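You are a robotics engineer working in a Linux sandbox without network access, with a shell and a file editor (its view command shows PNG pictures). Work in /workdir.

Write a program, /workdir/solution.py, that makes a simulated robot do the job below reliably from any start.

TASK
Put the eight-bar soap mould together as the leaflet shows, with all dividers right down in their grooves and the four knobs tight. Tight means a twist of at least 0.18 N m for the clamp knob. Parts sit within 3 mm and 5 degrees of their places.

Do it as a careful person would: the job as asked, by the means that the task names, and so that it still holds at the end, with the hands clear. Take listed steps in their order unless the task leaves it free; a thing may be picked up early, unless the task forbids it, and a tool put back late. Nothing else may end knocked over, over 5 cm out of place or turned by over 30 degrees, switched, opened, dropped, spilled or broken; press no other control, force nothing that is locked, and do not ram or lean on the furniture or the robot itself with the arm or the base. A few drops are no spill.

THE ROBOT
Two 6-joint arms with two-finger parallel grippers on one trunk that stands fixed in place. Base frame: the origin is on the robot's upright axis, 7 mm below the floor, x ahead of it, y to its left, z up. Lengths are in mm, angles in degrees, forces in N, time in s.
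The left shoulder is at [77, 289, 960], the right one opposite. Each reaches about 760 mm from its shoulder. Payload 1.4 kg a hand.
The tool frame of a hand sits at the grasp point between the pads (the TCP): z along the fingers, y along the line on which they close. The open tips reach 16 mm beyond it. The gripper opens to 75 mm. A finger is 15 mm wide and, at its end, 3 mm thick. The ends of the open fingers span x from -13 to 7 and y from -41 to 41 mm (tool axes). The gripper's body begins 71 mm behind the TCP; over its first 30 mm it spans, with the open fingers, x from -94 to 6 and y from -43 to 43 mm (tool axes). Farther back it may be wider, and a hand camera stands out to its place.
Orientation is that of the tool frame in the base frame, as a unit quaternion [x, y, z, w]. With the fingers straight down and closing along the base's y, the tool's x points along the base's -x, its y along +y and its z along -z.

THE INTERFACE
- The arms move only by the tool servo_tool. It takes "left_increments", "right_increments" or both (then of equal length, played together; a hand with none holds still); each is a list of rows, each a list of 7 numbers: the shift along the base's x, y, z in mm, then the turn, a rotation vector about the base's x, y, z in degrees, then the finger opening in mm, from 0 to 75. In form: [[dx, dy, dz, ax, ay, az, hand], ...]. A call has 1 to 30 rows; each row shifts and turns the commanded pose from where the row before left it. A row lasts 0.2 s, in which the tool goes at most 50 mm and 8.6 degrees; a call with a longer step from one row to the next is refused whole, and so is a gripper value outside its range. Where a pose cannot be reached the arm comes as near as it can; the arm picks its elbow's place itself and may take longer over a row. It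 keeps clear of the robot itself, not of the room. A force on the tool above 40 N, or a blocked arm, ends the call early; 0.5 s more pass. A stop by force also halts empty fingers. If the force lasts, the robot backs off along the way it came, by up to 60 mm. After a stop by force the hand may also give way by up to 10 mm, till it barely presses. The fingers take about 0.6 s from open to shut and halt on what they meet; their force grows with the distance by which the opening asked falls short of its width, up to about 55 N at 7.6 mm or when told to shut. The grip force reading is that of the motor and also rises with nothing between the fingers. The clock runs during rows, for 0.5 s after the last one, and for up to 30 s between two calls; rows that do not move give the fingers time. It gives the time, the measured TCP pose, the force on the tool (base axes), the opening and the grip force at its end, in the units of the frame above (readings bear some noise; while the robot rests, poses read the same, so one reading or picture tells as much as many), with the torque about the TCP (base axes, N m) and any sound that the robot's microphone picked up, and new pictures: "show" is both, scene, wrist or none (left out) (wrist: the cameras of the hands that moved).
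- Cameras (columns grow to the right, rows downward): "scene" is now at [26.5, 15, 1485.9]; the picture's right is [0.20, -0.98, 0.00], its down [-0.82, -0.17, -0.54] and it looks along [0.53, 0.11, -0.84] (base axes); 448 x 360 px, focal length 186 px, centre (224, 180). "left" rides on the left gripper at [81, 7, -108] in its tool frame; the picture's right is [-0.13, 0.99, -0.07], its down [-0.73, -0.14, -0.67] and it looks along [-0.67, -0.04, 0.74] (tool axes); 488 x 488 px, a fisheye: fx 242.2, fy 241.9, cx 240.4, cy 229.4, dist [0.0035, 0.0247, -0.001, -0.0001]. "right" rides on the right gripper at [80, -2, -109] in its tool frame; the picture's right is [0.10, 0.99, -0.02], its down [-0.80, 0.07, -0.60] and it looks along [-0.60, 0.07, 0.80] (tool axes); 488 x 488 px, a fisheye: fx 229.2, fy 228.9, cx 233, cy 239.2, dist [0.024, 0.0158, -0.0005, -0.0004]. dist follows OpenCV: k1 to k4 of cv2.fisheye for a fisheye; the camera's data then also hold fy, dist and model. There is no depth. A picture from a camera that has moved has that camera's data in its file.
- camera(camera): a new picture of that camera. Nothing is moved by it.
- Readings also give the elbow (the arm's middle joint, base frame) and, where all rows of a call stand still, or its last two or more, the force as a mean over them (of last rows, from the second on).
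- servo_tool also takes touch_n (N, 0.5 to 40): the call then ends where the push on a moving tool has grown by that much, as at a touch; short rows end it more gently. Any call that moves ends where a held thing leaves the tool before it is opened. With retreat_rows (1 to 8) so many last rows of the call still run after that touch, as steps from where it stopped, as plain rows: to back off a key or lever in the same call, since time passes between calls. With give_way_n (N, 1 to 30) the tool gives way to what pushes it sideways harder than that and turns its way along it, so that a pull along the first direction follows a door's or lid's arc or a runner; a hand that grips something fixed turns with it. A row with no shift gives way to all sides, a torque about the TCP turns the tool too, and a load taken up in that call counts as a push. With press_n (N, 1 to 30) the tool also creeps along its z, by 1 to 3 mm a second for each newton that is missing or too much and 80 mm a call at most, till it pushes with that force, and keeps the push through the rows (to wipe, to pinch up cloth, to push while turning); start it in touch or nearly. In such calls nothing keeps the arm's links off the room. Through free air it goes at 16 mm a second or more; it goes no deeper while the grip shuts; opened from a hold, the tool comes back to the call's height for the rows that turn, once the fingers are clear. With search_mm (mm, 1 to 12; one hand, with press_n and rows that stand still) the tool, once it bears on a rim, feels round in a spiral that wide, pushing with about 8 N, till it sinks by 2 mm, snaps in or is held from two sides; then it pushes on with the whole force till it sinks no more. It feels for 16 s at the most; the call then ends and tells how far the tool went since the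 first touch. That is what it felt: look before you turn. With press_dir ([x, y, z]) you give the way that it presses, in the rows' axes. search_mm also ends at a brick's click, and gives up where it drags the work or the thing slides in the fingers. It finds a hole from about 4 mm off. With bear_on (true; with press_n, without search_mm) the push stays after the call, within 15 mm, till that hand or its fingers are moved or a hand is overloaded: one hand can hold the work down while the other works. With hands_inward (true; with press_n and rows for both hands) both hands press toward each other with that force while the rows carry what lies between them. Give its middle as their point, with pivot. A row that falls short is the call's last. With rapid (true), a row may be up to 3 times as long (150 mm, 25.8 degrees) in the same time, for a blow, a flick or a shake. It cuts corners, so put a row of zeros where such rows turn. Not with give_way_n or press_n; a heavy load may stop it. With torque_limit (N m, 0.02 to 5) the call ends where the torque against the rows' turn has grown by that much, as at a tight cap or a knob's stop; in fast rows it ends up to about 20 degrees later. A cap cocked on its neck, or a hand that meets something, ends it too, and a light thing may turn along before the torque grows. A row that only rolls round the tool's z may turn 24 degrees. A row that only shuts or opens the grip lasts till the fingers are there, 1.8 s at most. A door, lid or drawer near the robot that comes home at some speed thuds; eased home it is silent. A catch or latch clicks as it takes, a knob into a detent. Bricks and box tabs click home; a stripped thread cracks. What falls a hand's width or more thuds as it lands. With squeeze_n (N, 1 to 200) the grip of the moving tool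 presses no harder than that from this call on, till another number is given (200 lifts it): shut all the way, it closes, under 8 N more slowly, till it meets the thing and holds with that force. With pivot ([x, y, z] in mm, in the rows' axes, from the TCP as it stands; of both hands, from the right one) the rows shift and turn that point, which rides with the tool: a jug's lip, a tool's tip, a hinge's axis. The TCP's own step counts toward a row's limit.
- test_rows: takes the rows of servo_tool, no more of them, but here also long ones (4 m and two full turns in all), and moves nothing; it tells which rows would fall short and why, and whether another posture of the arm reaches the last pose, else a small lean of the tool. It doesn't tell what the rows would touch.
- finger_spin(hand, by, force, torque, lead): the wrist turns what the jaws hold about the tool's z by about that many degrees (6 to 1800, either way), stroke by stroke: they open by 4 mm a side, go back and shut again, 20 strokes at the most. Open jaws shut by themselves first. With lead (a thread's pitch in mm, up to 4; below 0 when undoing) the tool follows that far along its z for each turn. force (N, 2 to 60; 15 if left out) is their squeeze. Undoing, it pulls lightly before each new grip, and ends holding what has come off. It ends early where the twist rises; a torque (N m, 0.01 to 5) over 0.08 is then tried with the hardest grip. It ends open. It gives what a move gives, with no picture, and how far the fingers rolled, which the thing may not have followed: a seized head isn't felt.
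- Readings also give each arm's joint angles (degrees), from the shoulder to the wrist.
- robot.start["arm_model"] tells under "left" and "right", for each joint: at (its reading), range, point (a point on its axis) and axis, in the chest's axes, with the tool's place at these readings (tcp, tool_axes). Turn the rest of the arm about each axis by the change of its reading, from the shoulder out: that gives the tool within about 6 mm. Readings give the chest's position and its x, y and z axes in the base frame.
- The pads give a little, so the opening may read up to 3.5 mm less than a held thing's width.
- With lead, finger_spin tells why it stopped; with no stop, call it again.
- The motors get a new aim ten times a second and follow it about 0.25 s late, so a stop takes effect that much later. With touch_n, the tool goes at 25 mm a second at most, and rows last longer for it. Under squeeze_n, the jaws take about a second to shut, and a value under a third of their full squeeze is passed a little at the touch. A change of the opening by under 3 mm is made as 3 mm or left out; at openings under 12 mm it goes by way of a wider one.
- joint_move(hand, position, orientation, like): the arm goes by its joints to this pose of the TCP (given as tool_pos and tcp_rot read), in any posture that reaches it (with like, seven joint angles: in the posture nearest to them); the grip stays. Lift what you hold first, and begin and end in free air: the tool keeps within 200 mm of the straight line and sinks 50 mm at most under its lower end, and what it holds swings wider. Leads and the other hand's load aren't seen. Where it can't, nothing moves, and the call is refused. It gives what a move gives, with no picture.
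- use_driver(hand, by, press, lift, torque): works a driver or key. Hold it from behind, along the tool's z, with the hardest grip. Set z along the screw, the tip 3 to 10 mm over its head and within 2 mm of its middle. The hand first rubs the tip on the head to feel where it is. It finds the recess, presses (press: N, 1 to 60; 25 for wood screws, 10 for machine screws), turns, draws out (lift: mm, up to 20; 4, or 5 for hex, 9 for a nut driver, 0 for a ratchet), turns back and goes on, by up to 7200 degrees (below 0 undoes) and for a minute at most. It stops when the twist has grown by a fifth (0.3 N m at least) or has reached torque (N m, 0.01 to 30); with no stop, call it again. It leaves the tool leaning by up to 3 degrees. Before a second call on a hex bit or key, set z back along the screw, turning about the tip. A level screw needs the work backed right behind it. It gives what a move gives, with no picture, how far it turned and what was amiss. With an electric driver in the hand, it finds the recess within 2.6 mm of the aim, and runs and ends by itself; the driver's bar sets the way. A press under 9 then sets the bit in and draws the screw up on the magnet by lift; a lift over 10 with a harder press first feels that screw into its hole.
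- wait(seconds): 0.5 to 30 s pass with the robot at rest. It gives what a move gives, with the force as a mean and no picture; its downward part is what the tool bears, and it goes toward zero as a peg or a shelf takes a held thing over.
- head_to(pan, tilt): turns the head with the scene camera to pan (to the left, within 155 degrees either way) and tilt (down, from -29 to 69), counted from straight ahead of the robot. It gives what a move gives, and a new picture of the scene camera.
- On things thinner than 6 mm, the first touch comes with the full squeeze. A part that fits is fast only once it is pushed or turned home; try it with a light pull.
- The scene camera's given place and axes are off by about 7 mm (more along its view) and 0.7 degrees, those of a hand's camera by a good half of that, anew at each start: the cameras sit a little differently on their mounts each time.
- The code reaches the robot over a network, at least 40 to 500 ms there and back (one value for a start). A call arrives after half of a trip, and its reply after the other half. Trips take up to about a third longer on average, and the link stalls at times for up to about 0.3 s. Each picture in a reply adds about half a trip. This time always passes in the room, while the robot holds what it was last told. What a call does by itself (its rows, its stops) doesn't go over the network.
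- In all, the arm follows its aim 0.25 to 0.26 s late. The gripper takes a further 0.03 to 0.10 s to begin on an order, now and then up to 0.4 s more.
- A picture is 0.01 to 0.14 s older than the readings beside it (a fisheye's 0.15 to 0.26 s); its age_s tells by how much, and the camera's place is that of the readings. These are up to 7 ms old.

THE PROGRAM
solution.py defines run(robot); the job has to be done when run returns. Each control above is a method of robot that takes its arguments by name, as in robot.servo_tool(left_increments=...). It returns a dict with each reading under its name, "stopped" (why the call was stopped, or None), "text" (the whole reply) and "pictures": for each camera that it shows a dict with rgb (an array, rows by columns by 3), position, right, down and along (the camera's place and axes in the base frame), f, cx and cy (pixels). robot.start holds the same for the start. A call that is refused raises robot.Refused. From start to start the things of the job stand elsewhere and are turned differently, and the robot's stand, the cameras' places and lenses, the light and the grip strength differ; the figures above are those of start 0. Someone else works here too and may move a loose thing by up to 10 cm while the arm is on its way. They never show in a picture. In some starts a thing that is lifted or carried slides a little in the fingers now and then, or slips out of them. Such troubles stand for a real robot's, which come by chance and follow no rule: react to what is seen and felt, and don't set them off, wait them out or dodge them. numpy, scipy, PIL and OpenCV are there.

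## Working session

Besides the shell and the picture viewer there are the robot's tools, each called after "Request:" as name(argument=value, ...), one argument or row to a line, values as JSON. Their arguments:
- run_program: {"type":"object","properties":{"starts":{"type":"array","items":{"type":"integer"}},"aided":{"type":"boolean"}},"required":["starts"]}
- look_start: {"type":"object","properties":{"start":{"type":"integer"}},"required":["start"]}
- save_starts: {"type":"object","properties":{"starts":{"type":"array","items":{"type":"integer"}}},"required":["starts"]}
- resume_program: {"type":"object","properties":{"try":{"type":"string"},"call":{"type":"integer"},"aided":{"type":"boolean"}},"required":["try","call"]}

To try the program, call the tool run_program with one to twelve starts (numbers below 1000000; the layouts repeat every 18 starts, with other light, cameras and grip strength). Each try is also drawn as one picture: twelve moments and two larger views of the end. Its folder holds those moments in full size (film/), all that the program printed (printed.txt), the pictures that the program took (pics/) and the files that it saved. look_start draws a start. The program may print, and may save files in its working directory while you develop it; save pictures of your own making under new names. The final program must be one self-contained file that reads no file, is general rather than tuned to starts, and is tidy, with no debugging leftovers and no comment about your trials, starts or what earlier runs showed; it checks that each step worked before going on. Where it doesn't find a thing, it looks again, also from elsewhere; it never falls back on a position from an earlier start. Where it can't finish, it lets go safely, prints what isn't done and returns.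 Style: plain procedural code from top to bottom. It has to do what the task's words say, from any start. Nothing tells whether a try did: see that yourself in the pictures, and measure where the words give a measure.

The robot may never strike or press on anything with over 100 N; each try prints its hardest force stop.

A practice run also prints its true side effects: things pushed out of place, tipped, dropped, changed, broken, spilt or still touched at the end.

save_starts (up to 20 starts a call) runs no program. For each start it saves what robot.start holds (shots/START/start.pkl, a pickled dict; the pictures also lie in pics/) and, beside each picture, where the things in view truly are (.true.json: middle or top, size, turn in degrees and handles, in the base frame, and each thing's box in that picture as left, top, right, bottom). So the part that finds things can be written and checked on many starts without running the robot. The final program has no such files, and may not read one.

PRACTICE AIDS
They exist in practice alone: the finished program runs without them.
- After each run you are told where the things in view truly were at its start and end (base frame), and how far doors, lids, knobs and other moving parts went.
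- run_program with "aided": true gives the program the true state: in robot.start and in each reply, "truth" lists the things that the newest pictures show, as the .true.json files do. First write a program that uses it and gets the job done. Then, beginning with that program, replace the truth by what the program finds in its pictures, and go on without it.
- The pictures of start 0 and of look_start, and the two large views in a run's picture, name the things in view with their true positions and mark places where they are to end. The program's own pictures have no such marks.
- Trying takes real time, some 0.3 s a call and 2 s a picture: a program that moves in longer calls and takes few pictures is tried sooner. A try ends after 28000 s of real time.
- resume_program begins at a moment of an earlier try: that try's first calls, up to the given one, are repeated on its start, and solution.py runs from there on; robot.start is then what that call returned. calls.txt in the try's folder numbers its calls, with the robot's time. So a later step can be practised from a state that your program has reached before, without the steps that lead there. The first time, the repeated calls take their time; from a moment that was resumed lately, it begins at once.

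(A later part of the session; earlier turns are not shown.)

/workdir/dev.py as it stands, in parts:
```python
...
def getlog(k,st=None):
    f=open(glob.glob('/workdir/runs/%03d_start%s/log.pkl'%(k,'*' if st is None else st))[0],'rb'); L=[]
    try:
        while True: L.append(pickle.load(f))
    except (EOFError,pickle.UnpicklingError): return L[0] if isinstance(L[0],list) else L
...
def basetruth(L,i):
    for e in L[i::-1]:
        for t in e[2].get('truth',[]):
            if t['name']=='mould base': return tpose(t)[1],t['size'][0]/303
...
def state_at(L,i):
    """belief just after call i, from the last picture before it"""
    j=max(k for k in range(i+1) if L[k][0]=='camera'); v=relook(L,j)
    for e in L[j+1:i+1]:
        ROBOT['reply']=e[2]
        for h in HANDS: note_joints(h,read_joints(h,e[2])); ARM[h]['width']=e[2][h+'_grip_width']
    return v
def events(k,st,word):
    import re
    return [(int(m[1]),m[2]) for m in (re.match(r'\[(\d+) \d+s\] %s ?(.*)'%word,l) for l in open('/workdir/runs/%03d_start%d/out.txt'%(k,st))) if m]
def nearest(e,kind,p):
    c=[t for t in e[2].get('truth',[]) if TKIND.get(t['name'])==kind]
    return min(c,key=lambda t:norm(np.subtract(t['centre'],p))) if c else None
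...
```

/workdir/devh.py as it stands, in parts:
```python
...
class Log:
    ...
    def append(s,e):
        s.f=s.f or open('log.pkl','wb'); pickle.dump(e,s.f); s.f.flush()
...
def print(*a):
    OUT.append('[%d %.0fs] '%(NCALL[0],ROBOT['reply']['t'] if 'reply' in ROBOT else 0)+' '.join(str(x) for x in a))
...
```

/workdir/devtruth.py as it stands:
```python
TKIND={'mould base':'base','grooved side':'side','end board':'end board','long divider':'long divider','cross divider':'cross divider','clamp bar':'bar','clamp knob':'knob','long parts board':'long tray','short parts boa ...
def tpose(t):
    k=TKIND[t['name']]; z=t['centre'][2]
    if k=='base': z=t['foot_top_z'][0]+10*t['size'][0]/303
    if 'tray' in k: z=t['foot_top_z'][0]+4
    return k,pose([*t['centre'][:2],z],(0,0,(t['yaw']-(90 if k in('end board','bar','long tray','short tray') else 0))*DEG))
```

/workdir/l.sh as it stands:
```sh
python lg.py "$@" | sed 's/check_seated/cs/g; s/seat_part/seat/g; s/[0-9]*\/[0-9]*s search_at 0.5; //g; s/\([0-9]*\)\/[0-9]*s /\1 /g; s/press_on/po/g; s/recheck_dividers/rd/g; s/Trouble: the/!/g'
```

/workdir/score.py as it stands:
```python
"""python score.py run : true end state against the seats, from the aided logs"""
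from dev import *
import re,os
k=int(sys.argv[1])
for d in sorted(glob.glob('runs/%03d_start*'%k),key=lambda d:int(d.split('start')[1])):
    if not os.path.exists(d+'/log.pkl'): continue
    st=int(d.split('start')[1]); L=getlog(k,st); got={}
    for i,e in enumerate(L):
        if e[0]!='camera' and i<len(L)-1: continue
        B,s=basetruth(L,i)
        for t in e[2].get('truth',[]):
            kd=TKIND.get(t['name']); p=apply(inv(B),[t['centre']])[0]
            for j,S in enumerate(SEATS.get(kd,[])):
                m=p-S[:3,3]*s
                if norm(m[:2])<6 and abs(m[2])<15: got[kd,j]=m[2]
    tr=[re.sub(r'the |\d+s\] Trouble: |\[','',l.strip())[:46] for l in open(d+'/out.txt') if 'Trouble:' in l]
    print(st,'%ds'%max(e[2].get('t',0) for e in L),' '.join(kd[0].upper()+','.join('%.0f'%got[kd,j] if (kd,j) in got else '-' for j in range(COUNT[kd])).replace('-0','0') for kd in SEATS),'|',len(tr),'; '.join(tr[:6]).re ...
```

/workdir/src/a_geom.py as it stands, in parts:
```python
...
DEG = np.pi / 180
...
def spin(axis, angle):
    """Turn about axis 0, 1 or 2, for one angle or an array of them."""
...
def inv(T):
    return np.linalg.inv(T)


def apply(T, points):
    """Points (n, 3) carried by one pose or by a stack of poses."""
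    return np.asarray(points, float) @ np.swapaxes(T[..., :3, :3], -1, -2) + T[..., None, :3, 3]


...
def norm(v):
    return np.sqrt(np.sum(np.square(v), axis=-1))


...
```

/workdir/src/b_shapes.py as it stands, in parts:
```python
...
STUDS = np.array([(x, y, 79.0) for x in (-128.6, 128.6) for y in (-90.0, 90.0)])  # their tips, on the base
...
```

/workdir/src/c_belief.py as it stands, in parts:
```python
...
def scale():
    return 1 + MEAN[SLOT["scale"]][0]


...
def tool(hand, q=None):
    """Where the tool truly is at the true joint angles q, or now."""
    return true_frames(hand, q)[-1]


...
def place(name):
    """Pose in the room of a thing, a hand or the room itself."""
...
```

Request:
run_program(
  starts=[34,33,35,32,29,31,30,20,21,24,27,22],
  aided=true,
)

```text
start 34: the program ran to its end; ended at 3000 s after 1197 calls; force stops 0; side effects: bm knob3 was dropped, not set down; picture: runs/016_start34/film.png
truly, at the start (base frame, mm): mould base middle [477.0, 84.0, 782.0], turned 173.0 degrees; grooved side middle [506.0, 397.0, 768.0], turned -171.0 degrees; clamp bar middle [510.0, 531.0, 750.0], turned 93.0 degrees; grooved side middle [502.0, 347.0, 768.0], turned -170.0 degrees; clamp bar middle [512.0, 478.0, 750.0], turned 96.0 degrees; long divider middle [514.0, 434.0, 767.0], turned -168.0 degrees; end board middle [505.0, -109.0, 768.0], turned 82.0 degrees; end board middle [499.0, -153.0, 768.0], turned 82.0 degrees; cross divider middle [490.0, -178.0, 767.0], turned 169.0 degrees; cross divider middle [488.0, -260.0, 767.0], turned 165.0 degrees; cross divider middle [478.0, -301.0, 767.0], turned 175.0 degrees; clamp knob middle [377.0, -66.0, 754.0], turned 172.0 degrees; clamp knob middle [383.0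, -128.0, 754.0], turned -38.0 degrees; clamp knob middle [343.0, -215.0, 754.0], turned -178.0 degrees; clamp knob middle [357.0, -272.0, 754.0], turned 101.0 degrees; short parts board middle [462.0, -191.0, 748.0], turned -98.0 degrees
truly, at the end (base frame, mm): mould base middle [476.0, 75.0, 782.0], turned 165.0 degrees; grooved side middle [452.0, -15.0, 780.0], turned -15.0 degrees; clamp bar middle [602.0, 40.0, 808.0], turned 165.0 degrees; grooved side middle [500.0, 164.0, 780.0], turned 165.0 degrees; clamp bar middle [349.0, 108.0, 808.0], turned 165.0 degrees; long divider middle [476.0, 74.0, 780.0], turned 165.0 degrees; end board middle [364.0, 104.0, 780.0], turned -15.0 degrees; end board middle [588.0, 44.0, 780.0], turned 165.0 degrees; cross divider middle [530.0, 60.0, 780.0], turned -105.0 degrees; cross divider middle [422.0, 89.0, 780.0], turned -105.0 degrees; cross divider middle [476.0, 74.0, 780.0], turned -105.0 degrees; clamp knob middle [373.0, 198.0, 823.0], turned -87.0 degrees; clamp knob middle [325.0, 20.0, 823.0], turned 39.0 degrees; clamp knob middle [579.0, -48.0, 823.0], turned -153.0 degrees; clamp knob middle [665.0, 120.0, 748.0], turned 18.0 degrees; soap mould leaflet middle [793.0, 90.0, 869.0], turned -90.0 degrees
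[0]: raise KeyboardInterrupt
                             ^^^^^^^^^^^^^^^^^^^^^^^
KeyboardInterrupt

[1197 2996s] real 4880 cpu 172

start 33: the program ran to its end; ended at 2077 s after 856 calls; force stops 0; side effects: none; picture: runs/016_start33/film.png
truly, at the start (base frame, mm): mould base middle [507.0, 205.0, 791.0], turned 173.0 degrees; grooved side middle [434.0, 531.0, 778.0], turned -174.0 degrees; clamp bar middle [388.0, 666.0, 761.0], turned -83.0 degrees; grooved side middle [449.0, 480.0, 778.0], turned -178.0 degrees; clamp bar middle [421.0, 601.0, 761.0], turned 96.0 degrees; long divider middle [445.0, 567.0, 777.0], turned -173.0 degrees; end board middle [581.0, 37.0, 778.0], turned 91.0 degrees; end board middle [577.0, -24.0, 778.0], turned 90.0 degrees; cross divider middle [582.0, -46.0, 777.0], turned -179.0 degrees; cross divider middle [565.0, -67.0, 777.0], turned -179.0 degrees; cross divider middle [583.0, -129.0, 777.0], turned -179.0 degrees; clamp knob middle [440.0, 47.0, 765.0], turned 20.0 degrees; clamp knob middle [438.0, -4.0, 765.0], turned 90.0 degrees; clamp knob middle [453.0, -69.0, 765.0], turned -65.0 degrees; clamp knob middle [441.0, -146.0, 765.0], turned 139.0 degrees; long parts board middle [445.0, 568.0, 760.0], turned -83.0 degrees
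truly, at the end (base frame, mm): mould base middle [458.0, 221.0, 791.0], turned -173.0 degrees; grooved side middle [448.0, 307.0, 789.0], turned -173.0 degrees; clamp bar middle [580.0, 236.0, 816.0], turned -173.0 degrees; grooved side middle [469.0, 135.0, 789.0], turned 7.0 degrees; clamp bar middle [336.0, 206.0, 816.0], turned 7.0 degrees; long divider middle [458.0, 221.0, 789.0], turned -173.0 degrees; end board middle [351.0, 208.0, 789.0], turned 7.0 degrees; end board middle [565.0, 234.0, 789.0], turned -173.0 degrees; cross divider middle [510.0, 228.0, 789.0], turned 97.0 degrees; cross divider middle [458.0, 221.0, 789.0], turned 97.0 degrees; cross divider middle [406.0, 215.0, 789.0], turned -83.0 degrees; clamp knob middle [326.0, 291.0, 829.0], turned -88.0 degrees; clamp knob middle [347.0, 120.0, 829.0], turned -76.0 degrees; clamp knob middle [569.0, 321.0, 829.0], turned -86.0 degrees; clamp knob middle [591.0, 151.0, 829.0], turned 132.0 degrees; long parts board middle [445.0, 568.0, 760.0], turned -83.0 degrees
[856 2077s] real 3702 cpu 111

start 35: the program ran to its end; ended at 2736 s after 1220 calls; force stops 0; side effects: none; picture: runs/016_start35/film.png
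truly, at the start (base frame, mm): mould base middle [540.0, 152.0, 781.0], turned -81.0 degrees; grooved side middle [455.0, 459.0, 769.0], turned -180.0 degrees; clamp bar middle [465.0, 591.0, 752.0], turned 90.0 degrees; grooved side middle [453.0, 415.0, 769.0], turned -179.0 degrees; clamp bar middle [477.0, 536.0, 752.0], turned 96.0 degrees; long divider middle [472.0, 490.0, 768.0], turned 179.0 degrees; end board middle [509.0, -51.0, 769.0], turned 105.0 degrees; end board middle [519.0, -90.0, 769.0], turned 105.0 degrees; cross divider middle [520.0, -115.0, 768.0], turned -164.0 degrees; cross divider middle [539.0, -168.0, 768.0], turned -165.0 degrees; cross divider middle [549.0, -207.0, 768.0], turned -165.0 degrees; clamp knob middle [374.0, -67.0, 756.0], turned -156.0 degrees; clamp knob middle [407.0, -154.0, 756.0], turned -52.0 degrees; clamp knob middle [423.0, -203.0, 756.0], turned -119.0 degrees; clamp knob middle [396.0, -223.0, 752.0], turned 169.0 degrees
truly, at the end (base frame, mm): mould base middle [477.0, 174.0, 781.0], turned -89.0 degrees; grooved side middle [393.0, 172.0, 780.0], turned -89.0 degrees; clamp bar middle [478.0, 55.0, 806.0], turned 91.0 degrees; grooved side middle [560.0, 176.0, 780.0], turned 91.0 degrees; clamp bar middle [473.0, 293.0, 806.0], turned 91.0 degrees; long divider middle [476.0, 173.0, 779.0], turned -89.0 degrees; end board middle [479.0, 69.0, 780.0], turned 92.0 degrees; end board middle [474.0, 279.0, 780.0], turned -89.0 degrees; cross divider middle [476.0, 174.0, 779.0], turned 1.0 degrees; cross divider middle [478.0, 123.0, 779.0], turned -178.0 degrees; cross divider middle [475.0, 224.0, 779.0], turned 1.0 degrees; clamp knob middle [396.0, 53.0, 819.0], turned 46.0 degrees; clamp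 knob middle [562.0, 56.0, 819.0], turned -137.0 degrees; clamp knob middle [391.0, 291.0, 819.0], turned -64.0 degrees; clamp knob middle [558.0, 294.0, 819.0], turned -115.0 degrees; long parts board middle [465.0, 504.0, 751.0], turned -90.0 degrees
[1220 2735s] real 4868 cpu 185

start 32: the program ran to its end; ended at 2253 s after 1014 calls; force stops 0; side effects: none; picture: runs/016_start32/film.png
truly, at the start (base frame, mm): mould base middle [470.0, 133.0, 781.0], turned -109.0 degrees; grooved side middle [427.0, 404.0, 767.0], turned 173.0 degrees; clamp bar middle [477.0, 545.0, 750.0], turned -111.0 degrees; grooved side middle [439.0, 354.0, 767.0], turned 169.0 degrees; clamp bar middle [464.0, 479.0, 750.0], turned 79.0 degrees; long divider middle [456.0, 438.0, 767.0], turned 169.0 degrees; end board middle [515.0, -115.0, 767.0], turned 85.0 degrees; end board middle [512.0, -157.0, 767.0], turned 85.0 degrees; cross divider middle [508.0, -200.0, 767.0], turned 175.0 degrees; cross divider middle [496.0, -252.0, 767.0], turned 176.0 degrees; cross divider middle [500.0, -284.0, 767.0], turned 175.0 degrees; clamp knob middle [403.0, -94.0, 754.0], turned 92.0 degrees; clamp knob middle [373.0, -164.0, 754.0], turned -154.0 degrees; clamp knob middle [343.0, -213.0, 749.0], turned -59.0 degrees; clamp knob middle [373.0, -250.0, 754.0], turned -174.0 degrees; short parts board middle [478.0, -196.0, 749.0], turned -95.0 degrees
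truly, at the end (base frame, mm): mould base middle [467.0, 132.0, 781.0], turned -109.0 degrees; grooved side middle [383.0, 161.0, 779.0], turned -109.0 degrees; clamp bar middle [426.0, 14.0, 806.0], turned -109.0 degrees; grooved side middle [551.0, 104.0, 779.0], turned 71.0 degrees; clamp bar middle [507.0, 251.0, 806.0], turned 71.0 degrees; long divider middle [467.0, 132.0, 779.0], turned -109.0 degrees; end board middle [503.0, 237.0, 779.0], turned -109.0 degrees; end board middle [432.0, 27.0, 779.0], turned 71.0 degrees; cross divider middle [450.0, 81.0, 779.0], turned 161.0 degrees; cross divider middle [485.0, 183.0, 779.0], turned -19.0 degrees; cross divider middle [467.0, 132.0, 779.0], turned -19.0 degrees; clamp knob middle [343.0, 42.0, 820.0], turned -78.0 degrees; clamp knob middle [510.0, -15.0, 820.0], turned -77.0 degrees; clamp knob middle [424.0, 280.0, 820.0], turned -54.0 degrees; clamp knob middle [591.0, 223.0, 820.0], turned 38.0 degrees; long parts board middle [456.0, 439.0, 749.0], turned -101.0 degrees
[1014 2253s] real 4231 cpu 130

start 29: the program ran to its end; ended at 2188 s after 927 calls; force stops 0; side effects: none; picture: runs/016_start29/film.png
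truly, at the start (base frame, mm): mould base middle [489.0, 99.0, 795.0], turned -95.0 degrees; grooved side middle [501.0, 359.0, 780.0], turned 172.0 degrees; clamp bar middle [507.0, 526.0, 761.0], turned 81.0 degrees; grooved side middle [463.0, 297.0, 780.0], turned 179.0 degrees; clamp bar middle [484.0, 442.0, 761.0], turned -99.0 degrees; long divider middle [492.0, 405.0, 779.0], turned 172.0 degrees; end board middle [459.0, -118.0, 780.0], turned 80.0 degrees; end board middle [457.0, -186.0, 780.0], turned 83.0 degrees; cross divider middle [443.0, -209.0, 779.0], turned 170.0 degrees; cross divider middle [435.0, -255.0, 779.0], turned 170.0 degrees; cross divider middle [427.0, -301.0, 779.0], turned 170.0 degrees; clamp knob middle [310.0, -74.0, 765.0], turned 150.0 degrees; clamp knob middle [324.0, -137.0, 765.0], turned 121.0 degrees; clamp knob middle [326.0, -205.0, 765.0], turned -180.0 degrees; clamp knob middle [286.0, -252.0, 765.0], turned -39.0 degrees; short parts board middle [411.0, -203.0, 760.0], turned -100.0 degrees
truly, at the end (base frame, mm): mould base middle [428.0, 103.0, 795.0], turned -93.0 degrees; grooved side middle [524.0, 98.0, 793.0], turned 87.0 degrees; clamp bar middle [421.0, -33.0, 822.0], turned 87.0 degrees; grooved side middle [332.0, 107.0, 793.0], turned -93.0 degrees; clamp bar middle [434.0, 240.0, 822.0], turned -92.0 degrees; long divider middle [428.0, 103.0, 792.0], turned 87.0 degrees; end board middle [422.0, -17.0, 793.0], turned 87.0 degrees; end board middle [434.0, 223.0, 793.0], turned -93.0 degrees; cross divider middle [425.0, 45.0, 792.0], turned 177.0 degrees; cross divider middle [428.0, 103.0, 792.0], turned 177.0 degrees; cross divider middle [431.0, 161.0, 792.0], turned 177.0 degrees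; clamp knob middle [530.0, 235.0, 837.0], turned -160.0 degrees; clamp knob middle [339.0, 244.0, 837.0], turned 128.0 degrees; clamp knob middle [517.0, -38.0, 837.0], turned 131.0 degrees; clamp knob middle [326.0, -29.0, 837.0], turned -34.0 degrees; long parts board middle [492.0, 406.0, 760.0], turned -98.0 degrees
[927 2188s] real 3530 cpu 123

start 31: the program ran to its end; ended at 2325 s after 968 calls; force stops 0; side effects: none; picture: runs/016_start31/film.png
truly, at the start (base frame, mm): mould base middle [365.0, 227.0, 773.0], turned -70.0 degrees; grooved side middle [317.0, 477.0, 760.0], turned -162.0 degrees; clamp bar middle [226.0, 614.0, 741.0], turned 114.0 degrees; grooved side middle [331.0, 415.0, 760.0], turned -164.0 degrees; clamp bar middle [277.0, 539.0, 744.0], turned 105.0 degrees; long divider middle [302.0, 501.0, 760.0], turned -165.0 degrees; end board middle [434.0, 24.0, 760.0], turned 102.0 degrees; end board middle [426.0, -47.0, 760.0], turned 105.0 degrees; cross divider middle [444.0, -71.0, 760.0], turned -163.0 degrees; cross divider middle [447.0, -124.0, 760.0], turned -165.0 degrees; cross divider middle [458.0, -163.0, 760.0], turned -148.0 degrees; clamp knob middle [316.0, -39.0, 748.0], turned 110.0 degrees; clamp knob middle [319.0, -82.0, 748.0], turned -176.0 degrees; clamp knob middle [327.0, -131.0, 748.0], turned -126.0 degrees; clamp knob middle [283.0, -200.0, 740.0], turned 5.0 degrees; long parts board middle [302.0, 502.0, 743.0], turned -75.0 degrees
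truly, at the end (base frame, mm): mould base middle [363.0, 227.0, 773.0], turned -70.0 degrees; grooved side middle [285.0, 197.0, 772.0], turned -70.0 degrees; clamp bar middle [321.0, 338.0, 797.0], turned 111.0 degrees; grooved side middle [441.0, 255.0, 772.0], turned 110.0 degrees; clamp bar middle [405.0, 116.0, 797.0], turned 110.0 degrees; long divider middle [362.0, 226.0, 771.0], turned 110.0 degrees; end board middle [399.0, 128.0, 772.0], turned 110.0 degrees; end board middle [326.0, 323.0, 772.0], turned -70.0 degrees; cross divider middle [345.0, 273.0, 771.0], turned -160.0 degrees; cross divider middle [362.0, 226.0, 771.0], turned -160.0 degrees; cross divider middle [380.0, 179.0, 771.0], turned -160.0 degrees; clamp knob middle [482.0, 145.0, 810.0], turned -178.0 degrees; clamp knob middle [399.0, 366.0, 810.0], turned -72.0 degrees; clamp knob middle [326.0, 87.0, 810.0], turned 29.0 degrees; clamp knob middle [244.0, 309.0, 810.0], turned -25.0 degrees; long parts board middle [301.0, 502.0, 743.0], turned -75.0 degrees
[968 2325s] real 4162 cpu 121

start 30: the program ran to its end; ended at 2148 s after 956 calls; force stops 0; side effects: none; picture: runs/016_start30/film.png
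truly, at the start (base frame, mm): mould base middle [464.0, 158.0, 791.0], turned -89.0 degrees; grooved side middle [454.0, 408.0, 778.0], turned -177.0 degrees; clamp bar middle [455.0, 549.0, 762.0], turned 85.0 degrees; grooved side middle [456.0, 367.0, 778.0], turned -177.0 degrees; clamp bar middle [428.0, 483.0, 762.0], turned 92.0 degrees; long divider middle [452.0, 449.0, 778.0], turned -177.0 degrees; end board middle [456.0, -103.0, 778.0], turned 82.0 degrees; end board middle [450.0, -143.0, 778.0], turned 82.0 degrees; cross divider middle [440.0, -198.0, 778.0], turned 172.0 degrees; cross divider middle [438.0, -224.0, 778.0], turned 172.0 degrees; cross divider middle [449.0, -254.0, 778.0], turned -8.0 degrees; clamp knob middle [292.0, -32.0, 758.0], turned -25.0 degrees; clamp knob middle [292.0, -93.0, 758.0], turned -83.0 degrees; clamp knob middle [312.0, -145.0, 766.0], turned -136.0 degrees; clamp knob middle [275.0, -261.0, 759.0], turned 5.0 degrees; short parts board middle [416.0, -179.0, 761.0], turned -98.0 degrees
truly, at the end (base frame, mm): mould base middle [422.0, 174.0, 791.0], turned -91.0 degrees; grooved side middle [337.0, 175.0, 790.0], turned -91.0 degrees; clamp bar middle [420.0, 52.0, 816.0], turned 89.0 degrees; grooved side middle [508.0, 172.0, 790.0], turned 89.0 degrees; clamp bar middle [424.0, 295.0, 816.0], turned 89.0 degrees; long divider middle [422.0, 173.0, 789.0], turned -91.0 degrees; end board middle [424.0, 280.0, 790.0], turned -91.0 degrees; end board middle [420.0, 67.0, 790.0], turned 89.0 degrees; cross divider middle [421.0, 122.0, 789.0], turned 179.0 degrees; cross divider middle [423.0, 225.0, 789.0], turned -1.0 degrees; cross divider middle [422.0, 173.0, 789.0], turned -1.0 degrees; clamp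 knob middle [335.0, 54.0, 829.0], turned 147.0 degrees; clamp knob middle [339.0, 296.0, 829.0], turned 128.0 degrees; clamp knob middle [509.0, 293.0, 829.0], turned -145.0 degrees; clamp knob middle [505.0, 51.0, 829.0], turned -35.0 degrees; long parts board middle [452.0, 448.0, 761.0], turned -87.0 degrees
[956 2148s] real 4043 cpu 125

start 20: the program ran to its end; ended at 3003 s after 1218 calls; force stops 0; side effects: none; picture: runs/016_start20/film.png
truly, at the start (base frame, mm): mould base middle [338.0, 20.0, 781.0], turned -83.0 degrees; grooved side middle [329.0, 319.0, 768.0], turned -179.0 degrees; clamp bar middle [326.0, 448.0, 752.0], turned 86.0 degrees; grooved side middle [335.0, 268.0, 768.0], turned 179.0 degrees; clamp bar middle [338.0, 392.0, 752.0], turned 89.0 degrees; long divider middle [337.0, 351.0, 768.0], turned 179.0 degrees; end board middle [372.0, -184.0, 768.0], turned 106.0 degrees; end board middle [383.0, -224.0, 768.0], turned 106.0 degrees; cross divider middle [394.0, -264.0, 768.0], turned -164.0 degrees; cross divider middle [405.0, -303.0, 768.0], turned -164.0 degrees; cross divider middle [416.0, -343.0, 768.0], turned 29.0 degrees; clamp knob middle [246.0, -206.0, 755.0], turned 64.0 degrees; clamp knob middle [257.0, -276.0, 755.0], turned -148.0 degrees; clamp knob middle [287.0, -312.0, 755.0], turned 150.0 degrees; clamp knob middle [276.0, -417.0, 751.0], turned -70.0 degrees; long parts board middle [337.0, 352.0, 751.0], turned -91.0 degrees
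truly, at the end (base frame, mm): mould base middle [337.0, 19.0, 781.0], turned -82.0 degrees; grooved side middle [252.0, 8.0, 780.0], turned -82.0 degrees; clamp bar middle [353.0, -102.0, 806.0], turned 98.0 degrees; grooved side middle [423.0, 31.0, 780.0], turned 98.0 degrees; clamp bar middle [322.0, 140.0, 806.0], turned 97.0 degrees; long divider middle [338.0, 19.0, 779.0], turned 98.0 degrees; end board middle [352.0, -87.0, 780.0], turned 98.0 degrees; end board middle [323.0, 126.0, 780.0], turned -82.0 degrees; cross divider middle [338.0, 19.0, 779.0], turned -172.0 degrees; cross divider middle [344.0, -32.0, 779.0], turned -172.0 degrees; cross divider middle [331.0, 71.0, 779.0], turned 7.0 degrees; clamp knob middle [236.0, 129.0, 820.0], turned -17.0 degrees; clamp knob middle [438.0, -90.0, 820.0], turned -126.0 degrees; clamp knob middle [269.0, -113.0, 820.0], turned 28.0 degrees; clamp knob middle [496.0, 151.0, 748.0], turned 98.0 degrees; long parts board middle [337.0, 352.0, 751.0], turned -91.0 degrees
[0]: raise KeyboardInterrupt
                             ^^^^^^^^^^^^^^^^^^^^^^^
KeyboardInterrupt

[1218 2999s] real 5421 cpu 196

start 21: the program ran to its end; ended at 2294 s after 975 calls; force stops 0; side effects: none; picture: runs/016_start21/film.png
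truly, at the start (base frame, mm): mould base middle [466.0, 141.0, 790.0], turned -82.0 degrees; grooved side middle [408.0, 400.0, 776.0], turned -172.0 degrees; clamp bar middle [360.0, 546.0, 758.0], turned 94.0 degrees; grooved side middle [414.0, 358.0, 776.0], turned -175.0 degrees; clamp bar middle [394.0, 494.0, 758.0], turned 96.0 degrees; long divider middle [399.0, 449.0, 776.0], turned -174.0 degrees; end board middle [505.0, -97.0, 776.0], turned 97.0 degrees; end board middle [514.0, -140.0, 776.0], turned 97.0 degrees; cross divider middle [518.0, -166.0, 776.0], turned -171.0 degrees; cross divider middle [525.0, -210.0, 776.0], turned -171.0 degrees; cross divider middle [532.0, -254.0, 776.0], turned -171.0 degrees; clamp knob middle [355.0, -111.0, 762.0], turned 176.0 degrees; clamp knob middle [391.0, -148.0, 762.0], turned -19.0 degrees; clamp knob middle [379.0, -220.0, 762.0], turned -34.0 degrees; clamp knob middle [402.0, -274.0, 762.0], turned -68.0 degrees; long parts board middle [399.0, 450.0, 757.0], turned -84.0 degrees
truly, at the end (base frame, mm): mould base middle [421.0, 141.0, 790.0], turned -82.0 degrees; grooved side middle [329.0, 128.0, 789.0], turned -82.0 degrees; clamp bar middle [439.0, 11.0, 817.0], turned 98.0 degrees; grooved side middle [513.0, 154.0, 789.0], turned 98.0 degrees; clamp bar middle [403.0, 271.0, 817.0], turned 98.0 degrees; long divider middle [421.0, 141.0, 788.0], turned 98.0 degrees; end board middle [405.0, 256.0, 789.0], turned -82.0 degrees; end board middle [437.0, 26.0, 789.0], turned 98.0 degrees; cross divider middle [429.0, 85.0, 788.0], turned -172.0 degrees; cross divider middle [414.0, 196.0, 788.0], turned -172.0 degrees; cross divider middle [421.0, 141.0, 788.0], turned -172.0 degrees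; clamp knob middle [494.0, 285.0, 832.0], turned -151.0 degrees; clamp knob middle [348.0, -2.0, 832.0], turned 15.0 degrees; clamp knob middle [531.0, 24.0, 832.0], turned -38.0 degrees; clamp knob middle [311.0, 259.0, 832.0], turned -71.0 degrees; long parts board middle [399.0, 450.0, 757.0], turned -84.0 degrees
[975 2294s] real 4130 cpu 118

start 24: the program ran to its end; ended at 3007 s after 1081 calls; force stops 1, the hardest at 40 N; side effects: bm knob2 is still touched; picture: runs/016_start24/film.png
truly, at the start (base frame, mm): mould base middle [475.0, 10.0, 780.0], turned -98.0 degrees; grooved side middle [492.0, 264.0, 766.0], turned 172.0 degrees; clamp bar middle [510.0, 418.0, 747.0], turned 76.0 degrees; grooved side middle [494.0, 210.0, 766.0], turned 167.0 degrees; clamp bar middle [514.0, 357.0, 747.0], turned 82.0 degrees; long divider middle [499.0, 309.0, 765.0], turned 172.0 degrees; end board middle [447.0, -197.0, 766.0], turned 82.0 degrees; end board middle [440.0, -243.0, 766.0], turned 82.0 degrees; cross divider middle [434.0, -288.0, 765.0], turned 172.0 degrees; cross divider middle [416.0, -315.0, 765.0], turned 170.0 degrees; cross divider middle [412.0, -362.0, 765.0], turned 175.0 degrees; clamp knob middle [321.0, -190.0, 751.0], turned 20.0 degrees; clamp knob middle [298.0, -244.0, 751.0], turned -95.0 degrees; clamp knob middle [292.0, -313.0, 751.0], turned -96.0 degrees; clamp knob middle [263.0, -359.0, 751.0], turned -166.0 degrees; short parts board middle [403.0, -282.0, 746.0], turned -98.0 degrees
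truly, at the end (base frame, mm): mould base middle [474.0, 10.0, 780.0], turned -99.0 degrees; grooved side middle [380.0, 24.0, 778.0], turned -98.0 degrees; clamp bar middle [455.0, -123.0, 808.0], turned 81.0 degrees; grooved side middle [568.0, -5.0, 778.0], turned 81.0 degrees; clamp bar middle [495.0, 143.0, 808.0], turned 82.0 degrees; long divider middle [474.0, 10.0, 778.0], turned 82.0 degrees; end board middle [491.0, 127.0, 778.0], turned -98.0 degrees; end board middle [457.0, -108.0, 778.0], turned 81.0 degrees; cross divider middle [474.0, 9.0, 778.0], turned 171.0 degrees; cross divider middle [466.0, -47.0, 778.0], turned 172.0 degrees; cross divider middle [482.0, 66.0, 781.0], turned 172.0 degrees; clamp knob middle [361.0, -110.0, 822.0], turned -102.0 degrees; clamp knob middle [548.0, -138.0, 822.0], turned 44.0 degrees; clamp knob middle [401.0, 157.0, 827.0], turned 52.0 degrees; long parts board middle [499.0, 310.0, 746.0], turned -98.0 degrees; short parts board middle [403.0, -282.0, 746.0], turned -98.0 degrees
[0]: raise KeyboardInterrupt
                             ^^^^^^^^^^^^^^^^^^^^^^^
KeyboardInterrupt

[1081 3000s] real 5344 cpu 169

start 27: the program ran to its end; ended at 2616 s after 1084 calls; force stops 0; side effects: none; picture: runs/016_start27/film.png
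truly, at the start (base frame, mm): mould base middle [458.0, 121.0, 787.0], turned -178.0 degrees; grooved side middle [447.0, 370.0, 773.0], turned -176.0 degrees; clamp bar middle [424.0, 528.0, 756.0], turned 83.0 degrees; grooved side middle [462.0, 322.0, 773.0], turned -2.0 degrees; clamp bar middle [441.0, 456.0, 756.0], turned 94.0 degrees; long divider middle [444.0, 413.0, 773.0], turned -176.0 degrees; end board middle [516.0, -100.0, 773.0], turned 98.0 degrees; end board middle [522.0, -143.0, 773.0], turned 98.0 degrees; cross divider middle [528.0, -186.0, 773.0], turned -157.0 degrees; cross divider middle [535.0, -229.0, 773.0], turned -172.0 degrees; cross divider middle [541.0, -254.0, 773.0], turned -170.0 degrees; clamp knob middle [388.0, -134.0, 760.0], turned 146.0 degrees; clamp knob middle [404.0, -183.0, 760.0], turned -137.0 degrees; clamp knob middle [418.0, -225.0, 760.0], turned -145.0 degrees; clamp knob middle [402.0, -271.0, 760.0], turned -12.0 degrees; long parts board middle [444.0, 414.0, 755.0], turned -86.0 degrees
truly, at the end (base frame, mm): mould base middle [436.0, 146.0, 787.0], turned 177.0 degrees; grooved side middle [442.0, 236.0, 785.0], turned 177.0 degrees; clamp bar middle [564.0, 140.0, 813.0], turned -4.0 degrees; grooved side middle [431.0, 56.0, 785.0], turned -3.0 degrees; clamp bar middle [308.0, 153.0, 813.0], turned -3.0 degrees; long divider middle [436.0, 146.0, 785.0], turned 177.0 degrees; end board middle [549.0, 140.0, 785.0], turned 177.0 degrees; cross divider middle [382.0, 149.0, 785.0], turned -93.0 degrees; cross divider middle [436.0, 146.0, 785.0], turned -93.0 degrees; cross divider middle [491.0, 143.0, 785.0], turned -93.0 degrees; clamp knob middle [303.0, 64.0, 827.0], turned 9.0 degrees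; clamp knob middle [313.0, 243.0, 827.0], turned 108.0 degrees; clamp knob middle [643.0, -39.0, 758.0], turned -179.0 degrees; clamp knob middle [559.0, 49.0, 827.0], turned -148.0 degrees; long parts board middle [444.0, 414.0, 755.0], turned -86.0 degrees
[1084 2616s] Not done: 1 x knob
[1084 2616s] real 4113 cpu 210

start 22: the program ran to its end; ended at 1999 s after 915 calls; force stops 0; side effects: none; picture: runs/016_start22/film.png
truly, at the start (base frame, mm): mould base middle [456.0, -63.0, 780.0], turned -114.0 degrees; grooved side middle [485.0, 214.0, 766.0], turned 167.0 degrees; clamp bar middle [499.0, 360.0, 749.0], turned 77.0 degrees; grooved side middle [474.0, 173.0, 766.0], turned 166.0 degrees; clamp bar middle [505.0, 297.0, 749.0], turned 76.0 degrees; long divider middle [495.0, 256.0, 766.0], turned 166.0 degrees; end board middle [416.0, -276.0, 766.0], turned 87.0 degrees; end board middle [401.0, -336.0, 766.0], turned 85.0 degrees; cross divider middle [404.0, -367.0, 766.0], turned 173.0 degrees; cross divider middle [393.0, -421.0, 766.0], turned 175.0 degrees; cross divider middle [376.0, -438.0, 766.0], turned 173.0 degrees; clamp knob middle [280.0, -284.0, 753.0], turned 31.0 degrees; clamp knob middle [265.0, -326.0, 753.0], turned -117.0 degrees; clamp knob middle [259.0, -396.0, 753.0], turned -115.0 degrees; clamp knob middle [240.0, -460.0, 753.0], turned -13.0 degrees; short parts board middle [367.0, -375.0, 748.0], turned -95.0 degrees
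truly, at the end (base frame, mm): mould base middle [427.0, -44.0, 780.0], turned -106.0 degrees; grooved side middle [512.0, -68.0, 778.0], turned 74.0 degrees; clamp bar middle [393.0, -166.0, 805.0], turned 74.0 degrees; grooved side middle [341.0, -20.0, 778.0], turned -106.0 degrees; clamp bar middle [461.0, 78.0, 805.0], turned 74.0 degrees; long divider middle [427.0, -44.0, 778.0], turned 74.0 degrees; end board middle [456.0, 63.0, 778.0], turned -106.0 degrees; end board middle [397.0, -151.0, 778.0], turned 74.0 degrees; cross divider middle [441.0, 8.0, 778.0], turned 164.0 degrees; cross divider middle [412.0, -95.0, 778.0], turned 164.0 degrees; cross divider middle [426.0, -44.0, 778.0], turned 164.0 degrees; clamp knob middle [478.0, -189.0, 819.0], turned 76.0 degrees; clamp knob middle [375.0, 102.0, 819.0], turned -30.0 degrees; clamp knob middle [546.0, 54.0, 819.0], turned -24.0 degrees; clamp knob middle [307.0, -141.0, 819.0], turned 145.0 degrees; short parts board middle [367.0, -374.0, 748.0], turned -95.0 degrees
[915 1999s] real 3773 cpu 127
```

```bash
cd /workdir && python score.py 16 | cut -c1-330; for s in 34 20 24 27; do a=$(grep -m1 "take knob" runs/016_start$s/out.txt | sed 's/\[\([0-9]*\) .*/\1/'); echo "== $s"; ./l.sh 16 $s $a 1300 | tr ';' '\n' | grep -v " cs \| po \| rd " | tr '\n' ';' | cut -c1-1300; echo; done
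```

```text
20 3002s S0,0 E0,0 L0 C0,0,0 B0,0 K1,13,1,1 | 5 888 knob did not go in; 1036 knob gone; 1132 knob did not go in; 1177 fingers did not close on knob; 1187 knob 4 is not in its seat
21 2294s S0,0 E0,0 L0 C0,0,0 B0,0 K1,1,1,1 | 0 
22 1998s S0,0 E0,0 L0 C0,0,0 B0,0 K0,0,0,0 | 1 304 X gone
24 3006s S0,0 E0,0 L1 C4,1,1 B1,1 K6,-,1,1 | 6 803 knob did not go in; 867 knob did not go in; 877 there is no way to get a knob to its seat; 955 knob did not go in; 1009 fingers did not close on knob; 1019 knob 4 is not in its seat
27 2615s S1,1 E1,1 L1 C1,1,1 B1,1 K-,1,1,1 | 15 779 fingers did not close on knob; 789 knob 3 is not in its seat; 932 there is no way to get a knob to its seat; 943 there is no way to get a knob to its seat; 953 there is no way to get a knob to its seat; 964 there is no way to get a knob to its seat
29 2187s S1,1 E1,1 L0 C0,0,0 B0,0 K0,0,0,0 | 3 114 side 2 slipped out of fingers; 485 knob gone; 584 knob gone
30 2148s S1,1 E1,1 L0 C0,0,0 B1,1 K1,1,1,1 | 0 
31 2325s S1,1 E1,1 L0 C0,0,0 B1,1 K1,1,1,1 | 0 
32 2253s S0,0 E0,0 L1 C1,1,1 B0,0 K1,1,1,1 | 1 868 knob gone
33 2076s S0,0 E0,0 L1 C1,1,1 B1,1 K1,1,1,1 | 1 637 knob gone
34 3000s S1,1 E1,1 L1 C1,1,1 B0,0 K-,1,1,1 | 5 427 X gone; 538 fingers did not close on X 1; 1103 knob did not go in; 1172 fingers did not close on knob; 1182 knob 4 is not in its seat
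35 2735s S1,1 E1,1 L0 C0,0,0 B1,1 K1,1,1,1 | 10 350 base gone; 471 X 3 does not go down; 514 X 3 does not go down; 563 X 3 does not go down; 566 no hand can press X 3 down; 569 no hand can press X 3 down
== 34
; 666 take K1 r; 679 seat r K1; 685 dab_on r K1 2.8; 687 start_thread r K1; 692 tighten K1; 768 take K2 l; 781 seat l K2; 787 dab_on l K2 2.8; 789 start_thread l K2; 794 tighten K2; 878 take K3 r; 891 seat r K3; 896 dab_on r K3 2.8; 898 start_thread r K3; 903 tighten K3; 1010 take K4 r; 1022 rest r K4; 1031 take K4 l; 1040 seat l K4; 1049 dab_on l K4 2.8; 1064 dab_on l K4 4.8; 1075 inspect_load l; 1077 dab_on l K4 2.0; 1093 dab_on l K4 3.8; 1103 ! Kdid not go in; 1107 seat l K4; 1113 dab_on l K4 2.8; 1128 dab_on l K4 4.8; 1139 inspect_load l; 1142 dab_on l K4 2.0; 1156 dab_on l K4 3.8; 1158 start_thread l K4; 1163 tighten K4; 1172 ! fingers did not close on the knob; 1176 tighten K4; 1182 ! K4 is not in its seat; 1184 search_for knob; 1197 real 4880 cpu 172;

== 20
; 557 take K1 r; 565 seat r K1; 570 dab_on r K1 2.8; 585 dab_on r K1 4.8; 587 start_thread r K1; 592 tighten K1; 662 take K2 r; 671 seat r K2; 676 dab_on r K2 2.8; 678 start_thread r K2; 683 tighten K2; 816 take K3 r; 826 seat r K3; 834 dab_on r K3 2.8; 850 dab_on r K3 4.8; 861 inspect_load r; 863 dab_on r K3 2.0; 878 dab_on r K3 3.8; 888 ! Kdid not go in; 892 seat r K3; 897 dab_on r K3 2.8; 900 start_thread r K3; 905 tighten K3; 1033 take K4 r; 1036 ! Kis not where it was; 1038 search_for knob; 1062 take K4 r; 1072 seat r K4; 1078 dab_on r K4 2.8; 1092 dab_on r K4 4.8; 1103 inspect_load r; 1107 dab_on r K4 2.0; 1122 dab_on r K4 3.8; 1132 ! Kdid not go in; 1136 seat r K4; 1142 dab_on r K4 2.8; 1156 dab_on r K4 4.8; 1162 start_thread r K4; 1167 tighten K4; 1177 ! fingers did not close on the knob; 1181 tighten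 K4; 1187 ! K4 is not in its seat; 1189 search_for knob; 1218 real 5421 cpu 196;

== 24
; 440 take K1 r; 451 seat r K1; 456 dab_on r K1 2.8; 458 start_thread r K1; 463 tighten K1; 590 take K2 r; 601 seat r K2; 610 dab_on r K2 2.8; 612 start_thread r K2; 617 tighten K2; 731 take K3 r; 743 seat r K3; 749 dab_on r K3 2.8; 765 dab_on r K3 4.8; 776 inspect_load r; 779 dab_on r K3 2.0; 793 dab_on r K3 3.8; 803 ! Kdid not go in; 807 seat r K3; 813 dab_on r K3 2.8; 828 dab_on r K3 4.8; 839 inspect_load r; 843 dab_on r K3 2.0; 857 dab_on r K3 3.8; 867 ! Kdid not go in; 871 put_away r; 877 !re is no way to get a Kto its seat; 879 search_for knob; 887 take K4 r; 897 seat r K4; 903 dab_on r K4 2.8; 918 dab_on r K4 4.8; 929 inspect_load r; 931 dab_on r K4 2.0; 945 dab_on r K4 3.8; 955 ! Kdid not go in; 959 seat r K4; 964 dab_on r K4 2.8; 979 dab_on r K4 4.8; 990 inspect_load r; 992 dab_on r K4 2.0; 994 start_thread r K4; 999 tighten K4; 1009 ! fingers did not close on the knob; 1013 tighten K4; 1019 ! K4 is not in its seat; 1021 search_for knob; 1037 take K3 r; 1047 seat r K3; 1053 dab_on r K3 2.8; 1055 start_thread r K3; 1060 tighten K3; 1081 real 5344 cpu 169;

== 27
; 466 take K1 r; 477 seat r K1; 482 dab_on r K1 2.8; 484 start_thread r K1; 489 tighten K1; 581 take K2 l; 591 seat l K2; 596 dab_on l K2 2.8; 598 start_thread l K2; 603 tighten K2; 703 take K3 l; 715 seat l K3; 721 dab_on l K3 2.8; 736 dab_on l K3 4.8; 747 inspect_load l; 750 dab_on l K3 2.0; 764 dab_on l K3 3.8; 766 start_thread l K3; 771 tighten K3; 779 ! fingers did not close on the knob; 783 tighten K3; 789 ! K3 is not in its seat; 791 search_for knob; 799 take K4 r; 811 seat r K4; 816 dab_on r K4 2.8; 818 start_thread r K4; 823 tighten K4; 932 !re is no way to get a Kto its seat; 934 search_for knob; 943 !re is no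 way to get a Kto its seat; 945 search_for knob; 953 !re is no way to get a Kto its seat; 955 search_for knob; 964 !re is no way to get a Kto its seat; 966 search_for knob; 982 take K3 l; 987 ! Kis the other way round; 991 search_for knob; 1000 !re is no way to get a Kto its seat; 1002 search_for knob; 1010 !re is no way to get a Kto its seat; 1012 search_for knob; 1021 !re is no way to get a Kto its seat; 1023 search_for knob; 1031 !re is no way to get a Kto its seat; 1033 search_for knob; 1049 !re is no way to get a Kto its seat; 1051 search_for knob; 1059 !re is no way to get a Kto its seat; 1061 search_for knob; 1069 !re is no way to get a Kto its seat; 1071 se
```

```bash
cd /workdir && cat > t_dab.py <<'E'
from dev import *
k=int(sys.argv[1])
for arg in sys.argv[2:]:
    st,a,b=map(int,arg.split(',')); L=getlog(k,st)
    for i,s in events(k,st,'dab_on'):
        if not a<=i<=b: continue
        h=s.split()[0]; n=' '.join(s.split()[1:3]); state_at(L,i); B,sc=basetruth(L,i); S=apply(B,STUDS*sc)
        R=spin(2,np.arctan2(-tool(h)[0,1],tool(h)[1,1]))[:3,:3]; o=[]
        g=inv(tool(h))@place(n)
        for j in range(i,i+11):
            if L[j][0]!='servo_tool' and j>i: continue
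            if j>i and len(L[j][1].get(h+'_increments',[]))<20: break
            state_at(L,j); t=nearest(L[j],'knob',place(n)[:3,3]); s0=S[norm(S-t['centre']).argmin()]
            Sb=apply(place('base'),STUDS*scale()); sb=Sb[norm(Sb-place(n)[:3,3]).argmin()]
            o.append('%d,%d,%d/%d,%d,%d'%(*np.round((t['centre']-s0)@R-[0,0,9*sc]),*np.round((place(n)[:3,3]-sb)@R-[0,0,9*sc])))
        print(st,i,h[0],'lean%d'%(np.arccos(-tool(h)[2,2])/DEG),'t%d'%t['tilt'],'in hand',g[:3,3].round(0),' '.join(o))
E
python t_dab.py 16 34,1040,1160 20,830,900 20,1070,1160 24,740,800 24,960,1000 27,715,770
```

```text
34 1049 l lean40 t0 in hand [7. 0. 6.] 1,-1,5/-1,1,5 8,0,1/6,0,0 0,-1,-1/-1,1,-1 9,-1,1/6,0,1 5,1,1/2,2,0 6,-3,1/4,-3,0 3,2,1/1,2,0 8,-3,1/6,0,0 4,-2,1/1,0,0 7,1,1/5,1,0
34 1064 l lean43 t1 in hand [7. 0. 5.] 4,-2,4/0,0,4 8,-3,1/5,0,0 0,-1,-2/-4,-1,-2 10,1,-1/7,0,-2 5,5,1/1,2,0 6,-5,1/2,-4,1 4,2,1/0,1,0 10,-4,-1/6,-4,-2 2,-4,1/-1,-3,0 11,2,-1/7,1,-1
34 1077 l lean44 t1 in hand [8. 0. 4.] 4,0,8/0,1,8 10,0,1/5,1,0 6,-1,1/1,0,1 9,-2,1/5,-1,0 7,1,1/2,0,0 7,-2,1/3,0,1 6,2,1/2,0,0 10,-2,0/5,0,0 5,-2,1/0,0,0 8,1,1/4,1,1
34 1093 l lean47 t0 in hand [8. 0. 2.] 5,0,7/0,0,7 10,1,-2/4,0,-2 6,-1,1/0,1,1 11,-1,-3/6,1,-3 9,3,1/3,3,0 10,-3,0/4,-2,-1 7,2,1/1,1,1 11,-3,-1/5,-1,-2 5,-3,1/0,-1,0 11,3,-2/6,4,-2
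34 1113 l lean48 t0 in hand [9. 0. 1.] 5,0,5/-1,1,4 10,1,0/3,1,-1 8,-1,1/0,1,1 12,1,-1/6,1,-1 11,2,0/3,2,0 10,-3,0/3,-1,0 8,0,1/1,0,1 12,-3,-1/5,0,-1 9,-2,1/2,-1,0 11,2,-1/4,2,-1
34 1128 l lean52 t2 in hand [11.  0.  0.] 7,0,6/-1,1,5 11,-1,-3/2,0,-4 8,-1,1/-2,-1,-1 17,1,2/8,-1,0 10,3,-2/1,3,-3 10,-5,-1/2,-5,-2 8,2,1/-1,1,-1 15,-5,2/7,-3,0 8,-4,1/-1,-3,0 15,2,1/6,1,0
34 1142 l lean52 t2 in hand [11.  0. -0.] 8,-1,6/-1,1,5 10,0,-2/2,1,-3 10,-2,2/2,0,1 14,-1,0/5,0,-1 11,0,1/3,1,-1 11,-2,0/2,0,-2 10,0,1/2,1,-1 13,-2,0/5,1,-1 10,-2,2/2,0,1 12,1,-1/4,0,-2
34 1156 l lean52 t3 in hand [11.  0. -0.] 9,-1,10/0,0,8 11,-2,-3/2,0,-5
20 834 r lean12 t4 in hand [ 2.  0. 12.] 2,1,5/1,0,7 3,1,1/1,0,1 -2,0,-3/-2,1,-3 4,0,1/3,1,2 1,5,1/0,3,1 1,-1,1/1,1,2 1,3,1/0,2,2 3,-1,1/3,0,2 -2,-1,-5/-3,0,-4 5,4,1/4,2,2
20 850 r lean13 t5 in hand [ 3.  0. 11.] 2,1,5/1,0,7 5,-2,1/3,-1,1 -2,-1,-3/-3,-1,-2 9,-1,-4/8,-1,-3 1,4,1/1,3,1 4,-5,1/3,-3,2 1,5,1/-1,4,1 6,-3,1/5,-1,2 1,-3,1/-1,-3,1 8,4,-4/6,3,-3
20 863 r lean14 t4 in hand [ 3.  0. 11.] 2,1,5/0,0,6 4,2,1/3,1,1 4,0,1/2,1,2 7,-2,1/6,-1,3 4,2,1/3,1,2 2,-1,1/1,-1,1 4,1,1/2,0,2 5,0,1/4,-1,2 3,-2,1/1,-1,2 6,2,1/5,0,2
20 878 r lean14 t4 in hand [ 3.  0. 11.] 1,2,4/0,0,5 8,4,-4/6,1,-2 1,0,1/-1,1,2 9,-1,-4/7,1,-2 5,2,1/3,3,1 4,-4,1/2,-3,1 1,3,1/-1,2,2 6,-3,1/5,-1,2 1,-4,1/-1,-2,2 5,2,1/3,2,2
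20 897 r lean14 t0 in hand [ 3.  0. 11.] 1,1,4/-1,0,5 3,-2,1/2,-1,2 -1,1,-7/-3,-1,-5
20 1078 r lean40 t0 in hand [8. 0. 6.] 3,-1,4/0,-1,2 9,3,0/6,2,-1 0,0,0/-2,0,-1 8,2,1/6,2,1 6,5,1/3,3,0 6,-2,1/2,0,0 5,2,1/2,1,0 10,-1,1/6,0,0 5,-2,1/1,-1,-1 9,3,0/6,2,0
20 1092 r lean42 t0 in hand [8. 0. 5.] 4,0,7/0,0,7 10,-2,-3/6,0,-3 1,0,0/-2,-2,-1 10,-1,-4/6,1,-3 6,5,1/2,3,-1 8,-5,1/3,-4,0 5,5,1/1,4,0 9,-3,0/5,-3,-1 4,-3,1/1,-4,0 10,4,-1/6,4,-1
20 1107 r lean43 t1 in hand [8. 0. 4.] 6,-1,8/1,0,8 7,1,1/3,1,0 6,-1,1/1,0,0 9,0,1/5,1,1 9,0,1/4,1,0 8,-1,1/3,1,0 5,2,0/0,1,-1 10,-4,0/4,-1,0 7,-1,0/2,-1,-1 8,1,0/4,0,0
20 1122 r lean45 t1 in hand [9. 0. 3.] 5,-2,7/-1,0,6 10,2,-1/4,1,-1 2,-1,0/-3,0,0 11,-3,-2/5,1,-2 9,4,0/3,4,-1 9,-5,1/2,-2,-1 7,1,1/1,1,0 10,-3,1/4,0,1 6,-4,1/-1,-2,-1 10,2,-3/5,3,-3
20 1142 r lean47 t1 in hand [9. 0. 2.] 5,0,7/0,-1,6 11,-1,0/4,1,-1 6,0,1/0,-1,0 11,0,0/5,1,0 9,4,0/2,3,-1 9,-3,1/3,-2,0 7,1,1/1,0,0 10,-5,-2/4,-3,-2 7,-4,1/1,-3,0 12,0,0/6,-1,0
20 1156 r lean52 t4 in hand [11.  0.  2.] 8,0,7/-1,1,5 12,0,-1/4,1,-2 5,1,1/-3,0,-2 17,-1,0/9,1,-1 10,4,0/2,3,-2 8,-6,-3/0,-3,-6
24 749 r lean34 t1 in hand [7. 0. 7.] 1,1,4/0,0,6 8,5,-3/7,2,-2 4,1,1/2,2,2 9,3,-2/7,3,0 5,5,1/3,3,2 6,0,1/4,1,1 5,4,1/4,1,1 8,-2,1/6,0,2 5,-2,1/3,-1,2 8,3,1/7,1,2
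24 765 r lean35 t1 in hand [7. 0. 6.] 2,1,6/0,0,7 9,2,-2/6,0,0 3,2,1/1,0,2 9,2,-1/7,1,0 6,7,1/3,4,2 7,-2,1/5,-3,2 3,5,1/1,2,1 10,-2,-3/7,-2,-2 3,-2,1/1,-2,1 8,5,-2/6,4,0
24 779 r lean36 t0 in hand [ 7. -0.  5.] 4,2,5/1,2,6 8,0,1/5,2,1 5,1,1/2,-1,2 9,3,1/6,-1,2 9,4,-1/6,1,0 7,0,1/4,0,2 5,2,1/3,1,2 6,0,1/3,0,2 4,-1,1/1,-1,1 7,2,0/4,0,1
24 793 r lean39 t1 in hand [ 8. -0.  4.] 2,1,4/-1,0,5 8,2,1/4,0,1 6,2,1/1,0,2 9,2,-2/6,0,0 9,4,0/4,3,1 8,-3,1/4,-2,1 6,4,1/2,3,2 10,-1,0/7,-1,2 5,-1,1/1,-1,2 9,4,-3/5,3,-1
24 964 r lean47 t0 in hand [11. -0.  3.] 6,0,6/1,-1,6 10,2,-3/5,1,-3 5,2,1/0,0,1 10,2,-1/4,1,-1 7,5,-2/3,2,-2 9,-1,0/3,0,0 5,5,1/1,1,0 9,0,-3/4,-1,-2 6,1,1/1,-1,1 9,4,-2/4,3,-1
24 979 r lean48 t0 in hand [12. -0.  3.] 5,2,5/0,-1,6 8,3,0/3,0,1 3,3,1/-2,0,0 10,2,-4/5,1,-3 6,8,-3/2,4,-3 7,-2,1/1,-2,1 6,7,0/1,3,0 9,-1,-4/3,-2,-4 4,-1,1/-1,-3,0 11,5,-2/6,2,-1
24 992 r lean49 t0 in hand [12. -0.  2.] 5,2,6/0,0,6 9,3,-6/4,1,-5
27 721 l lean40 t1 in hand [6. 0. 7.] 3,-2,6/0,2,6 6,-1,1/4,2,1 1,-1,-1/-1,-1,-2 8,-1,0/5,1,1 5,2,1/3,2,0 5,-3,0/2,-1,-1 0,0,-2/-1,-1,-2 8,-3,0/4,1,1 5,-3,0/1,-1,-1 7,1,1/5,2,1
27 736 l lean42 t1 in hand [7. 0. 6.] 2,-1,4/-1,-1,4 8,-1,1/4,1,0 0,-1,-3/-3,-2,-3 12,-1,-2/7,3,0 7,5,1/4,5,0 6,-5,1/1,-2,0 2,4,1/0,3,1 9,-4,0/6,-1,1 3,-4,1/-1,-4,0 10,2,0/7,3,1
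27 750 l lean44 t1 in hand [7. 0. 5.] 4,-2,8/0,0,8 8,1,1/5,1,1 5,1,1/1,2,0 8,-1,1/4,2,2 8,2,1/3,2,1 8,-4,1/3,0,0 5,1,1/1,2,0 8,-1,1/3,3,1 5,-2,1/1,0,-1 11,1,-1/6,3,0
27 764 l lean45 t1 in hand [9. 0. 3.] 5,-1,6/-1,0,5 10,-3,-5/3,2,-5
```

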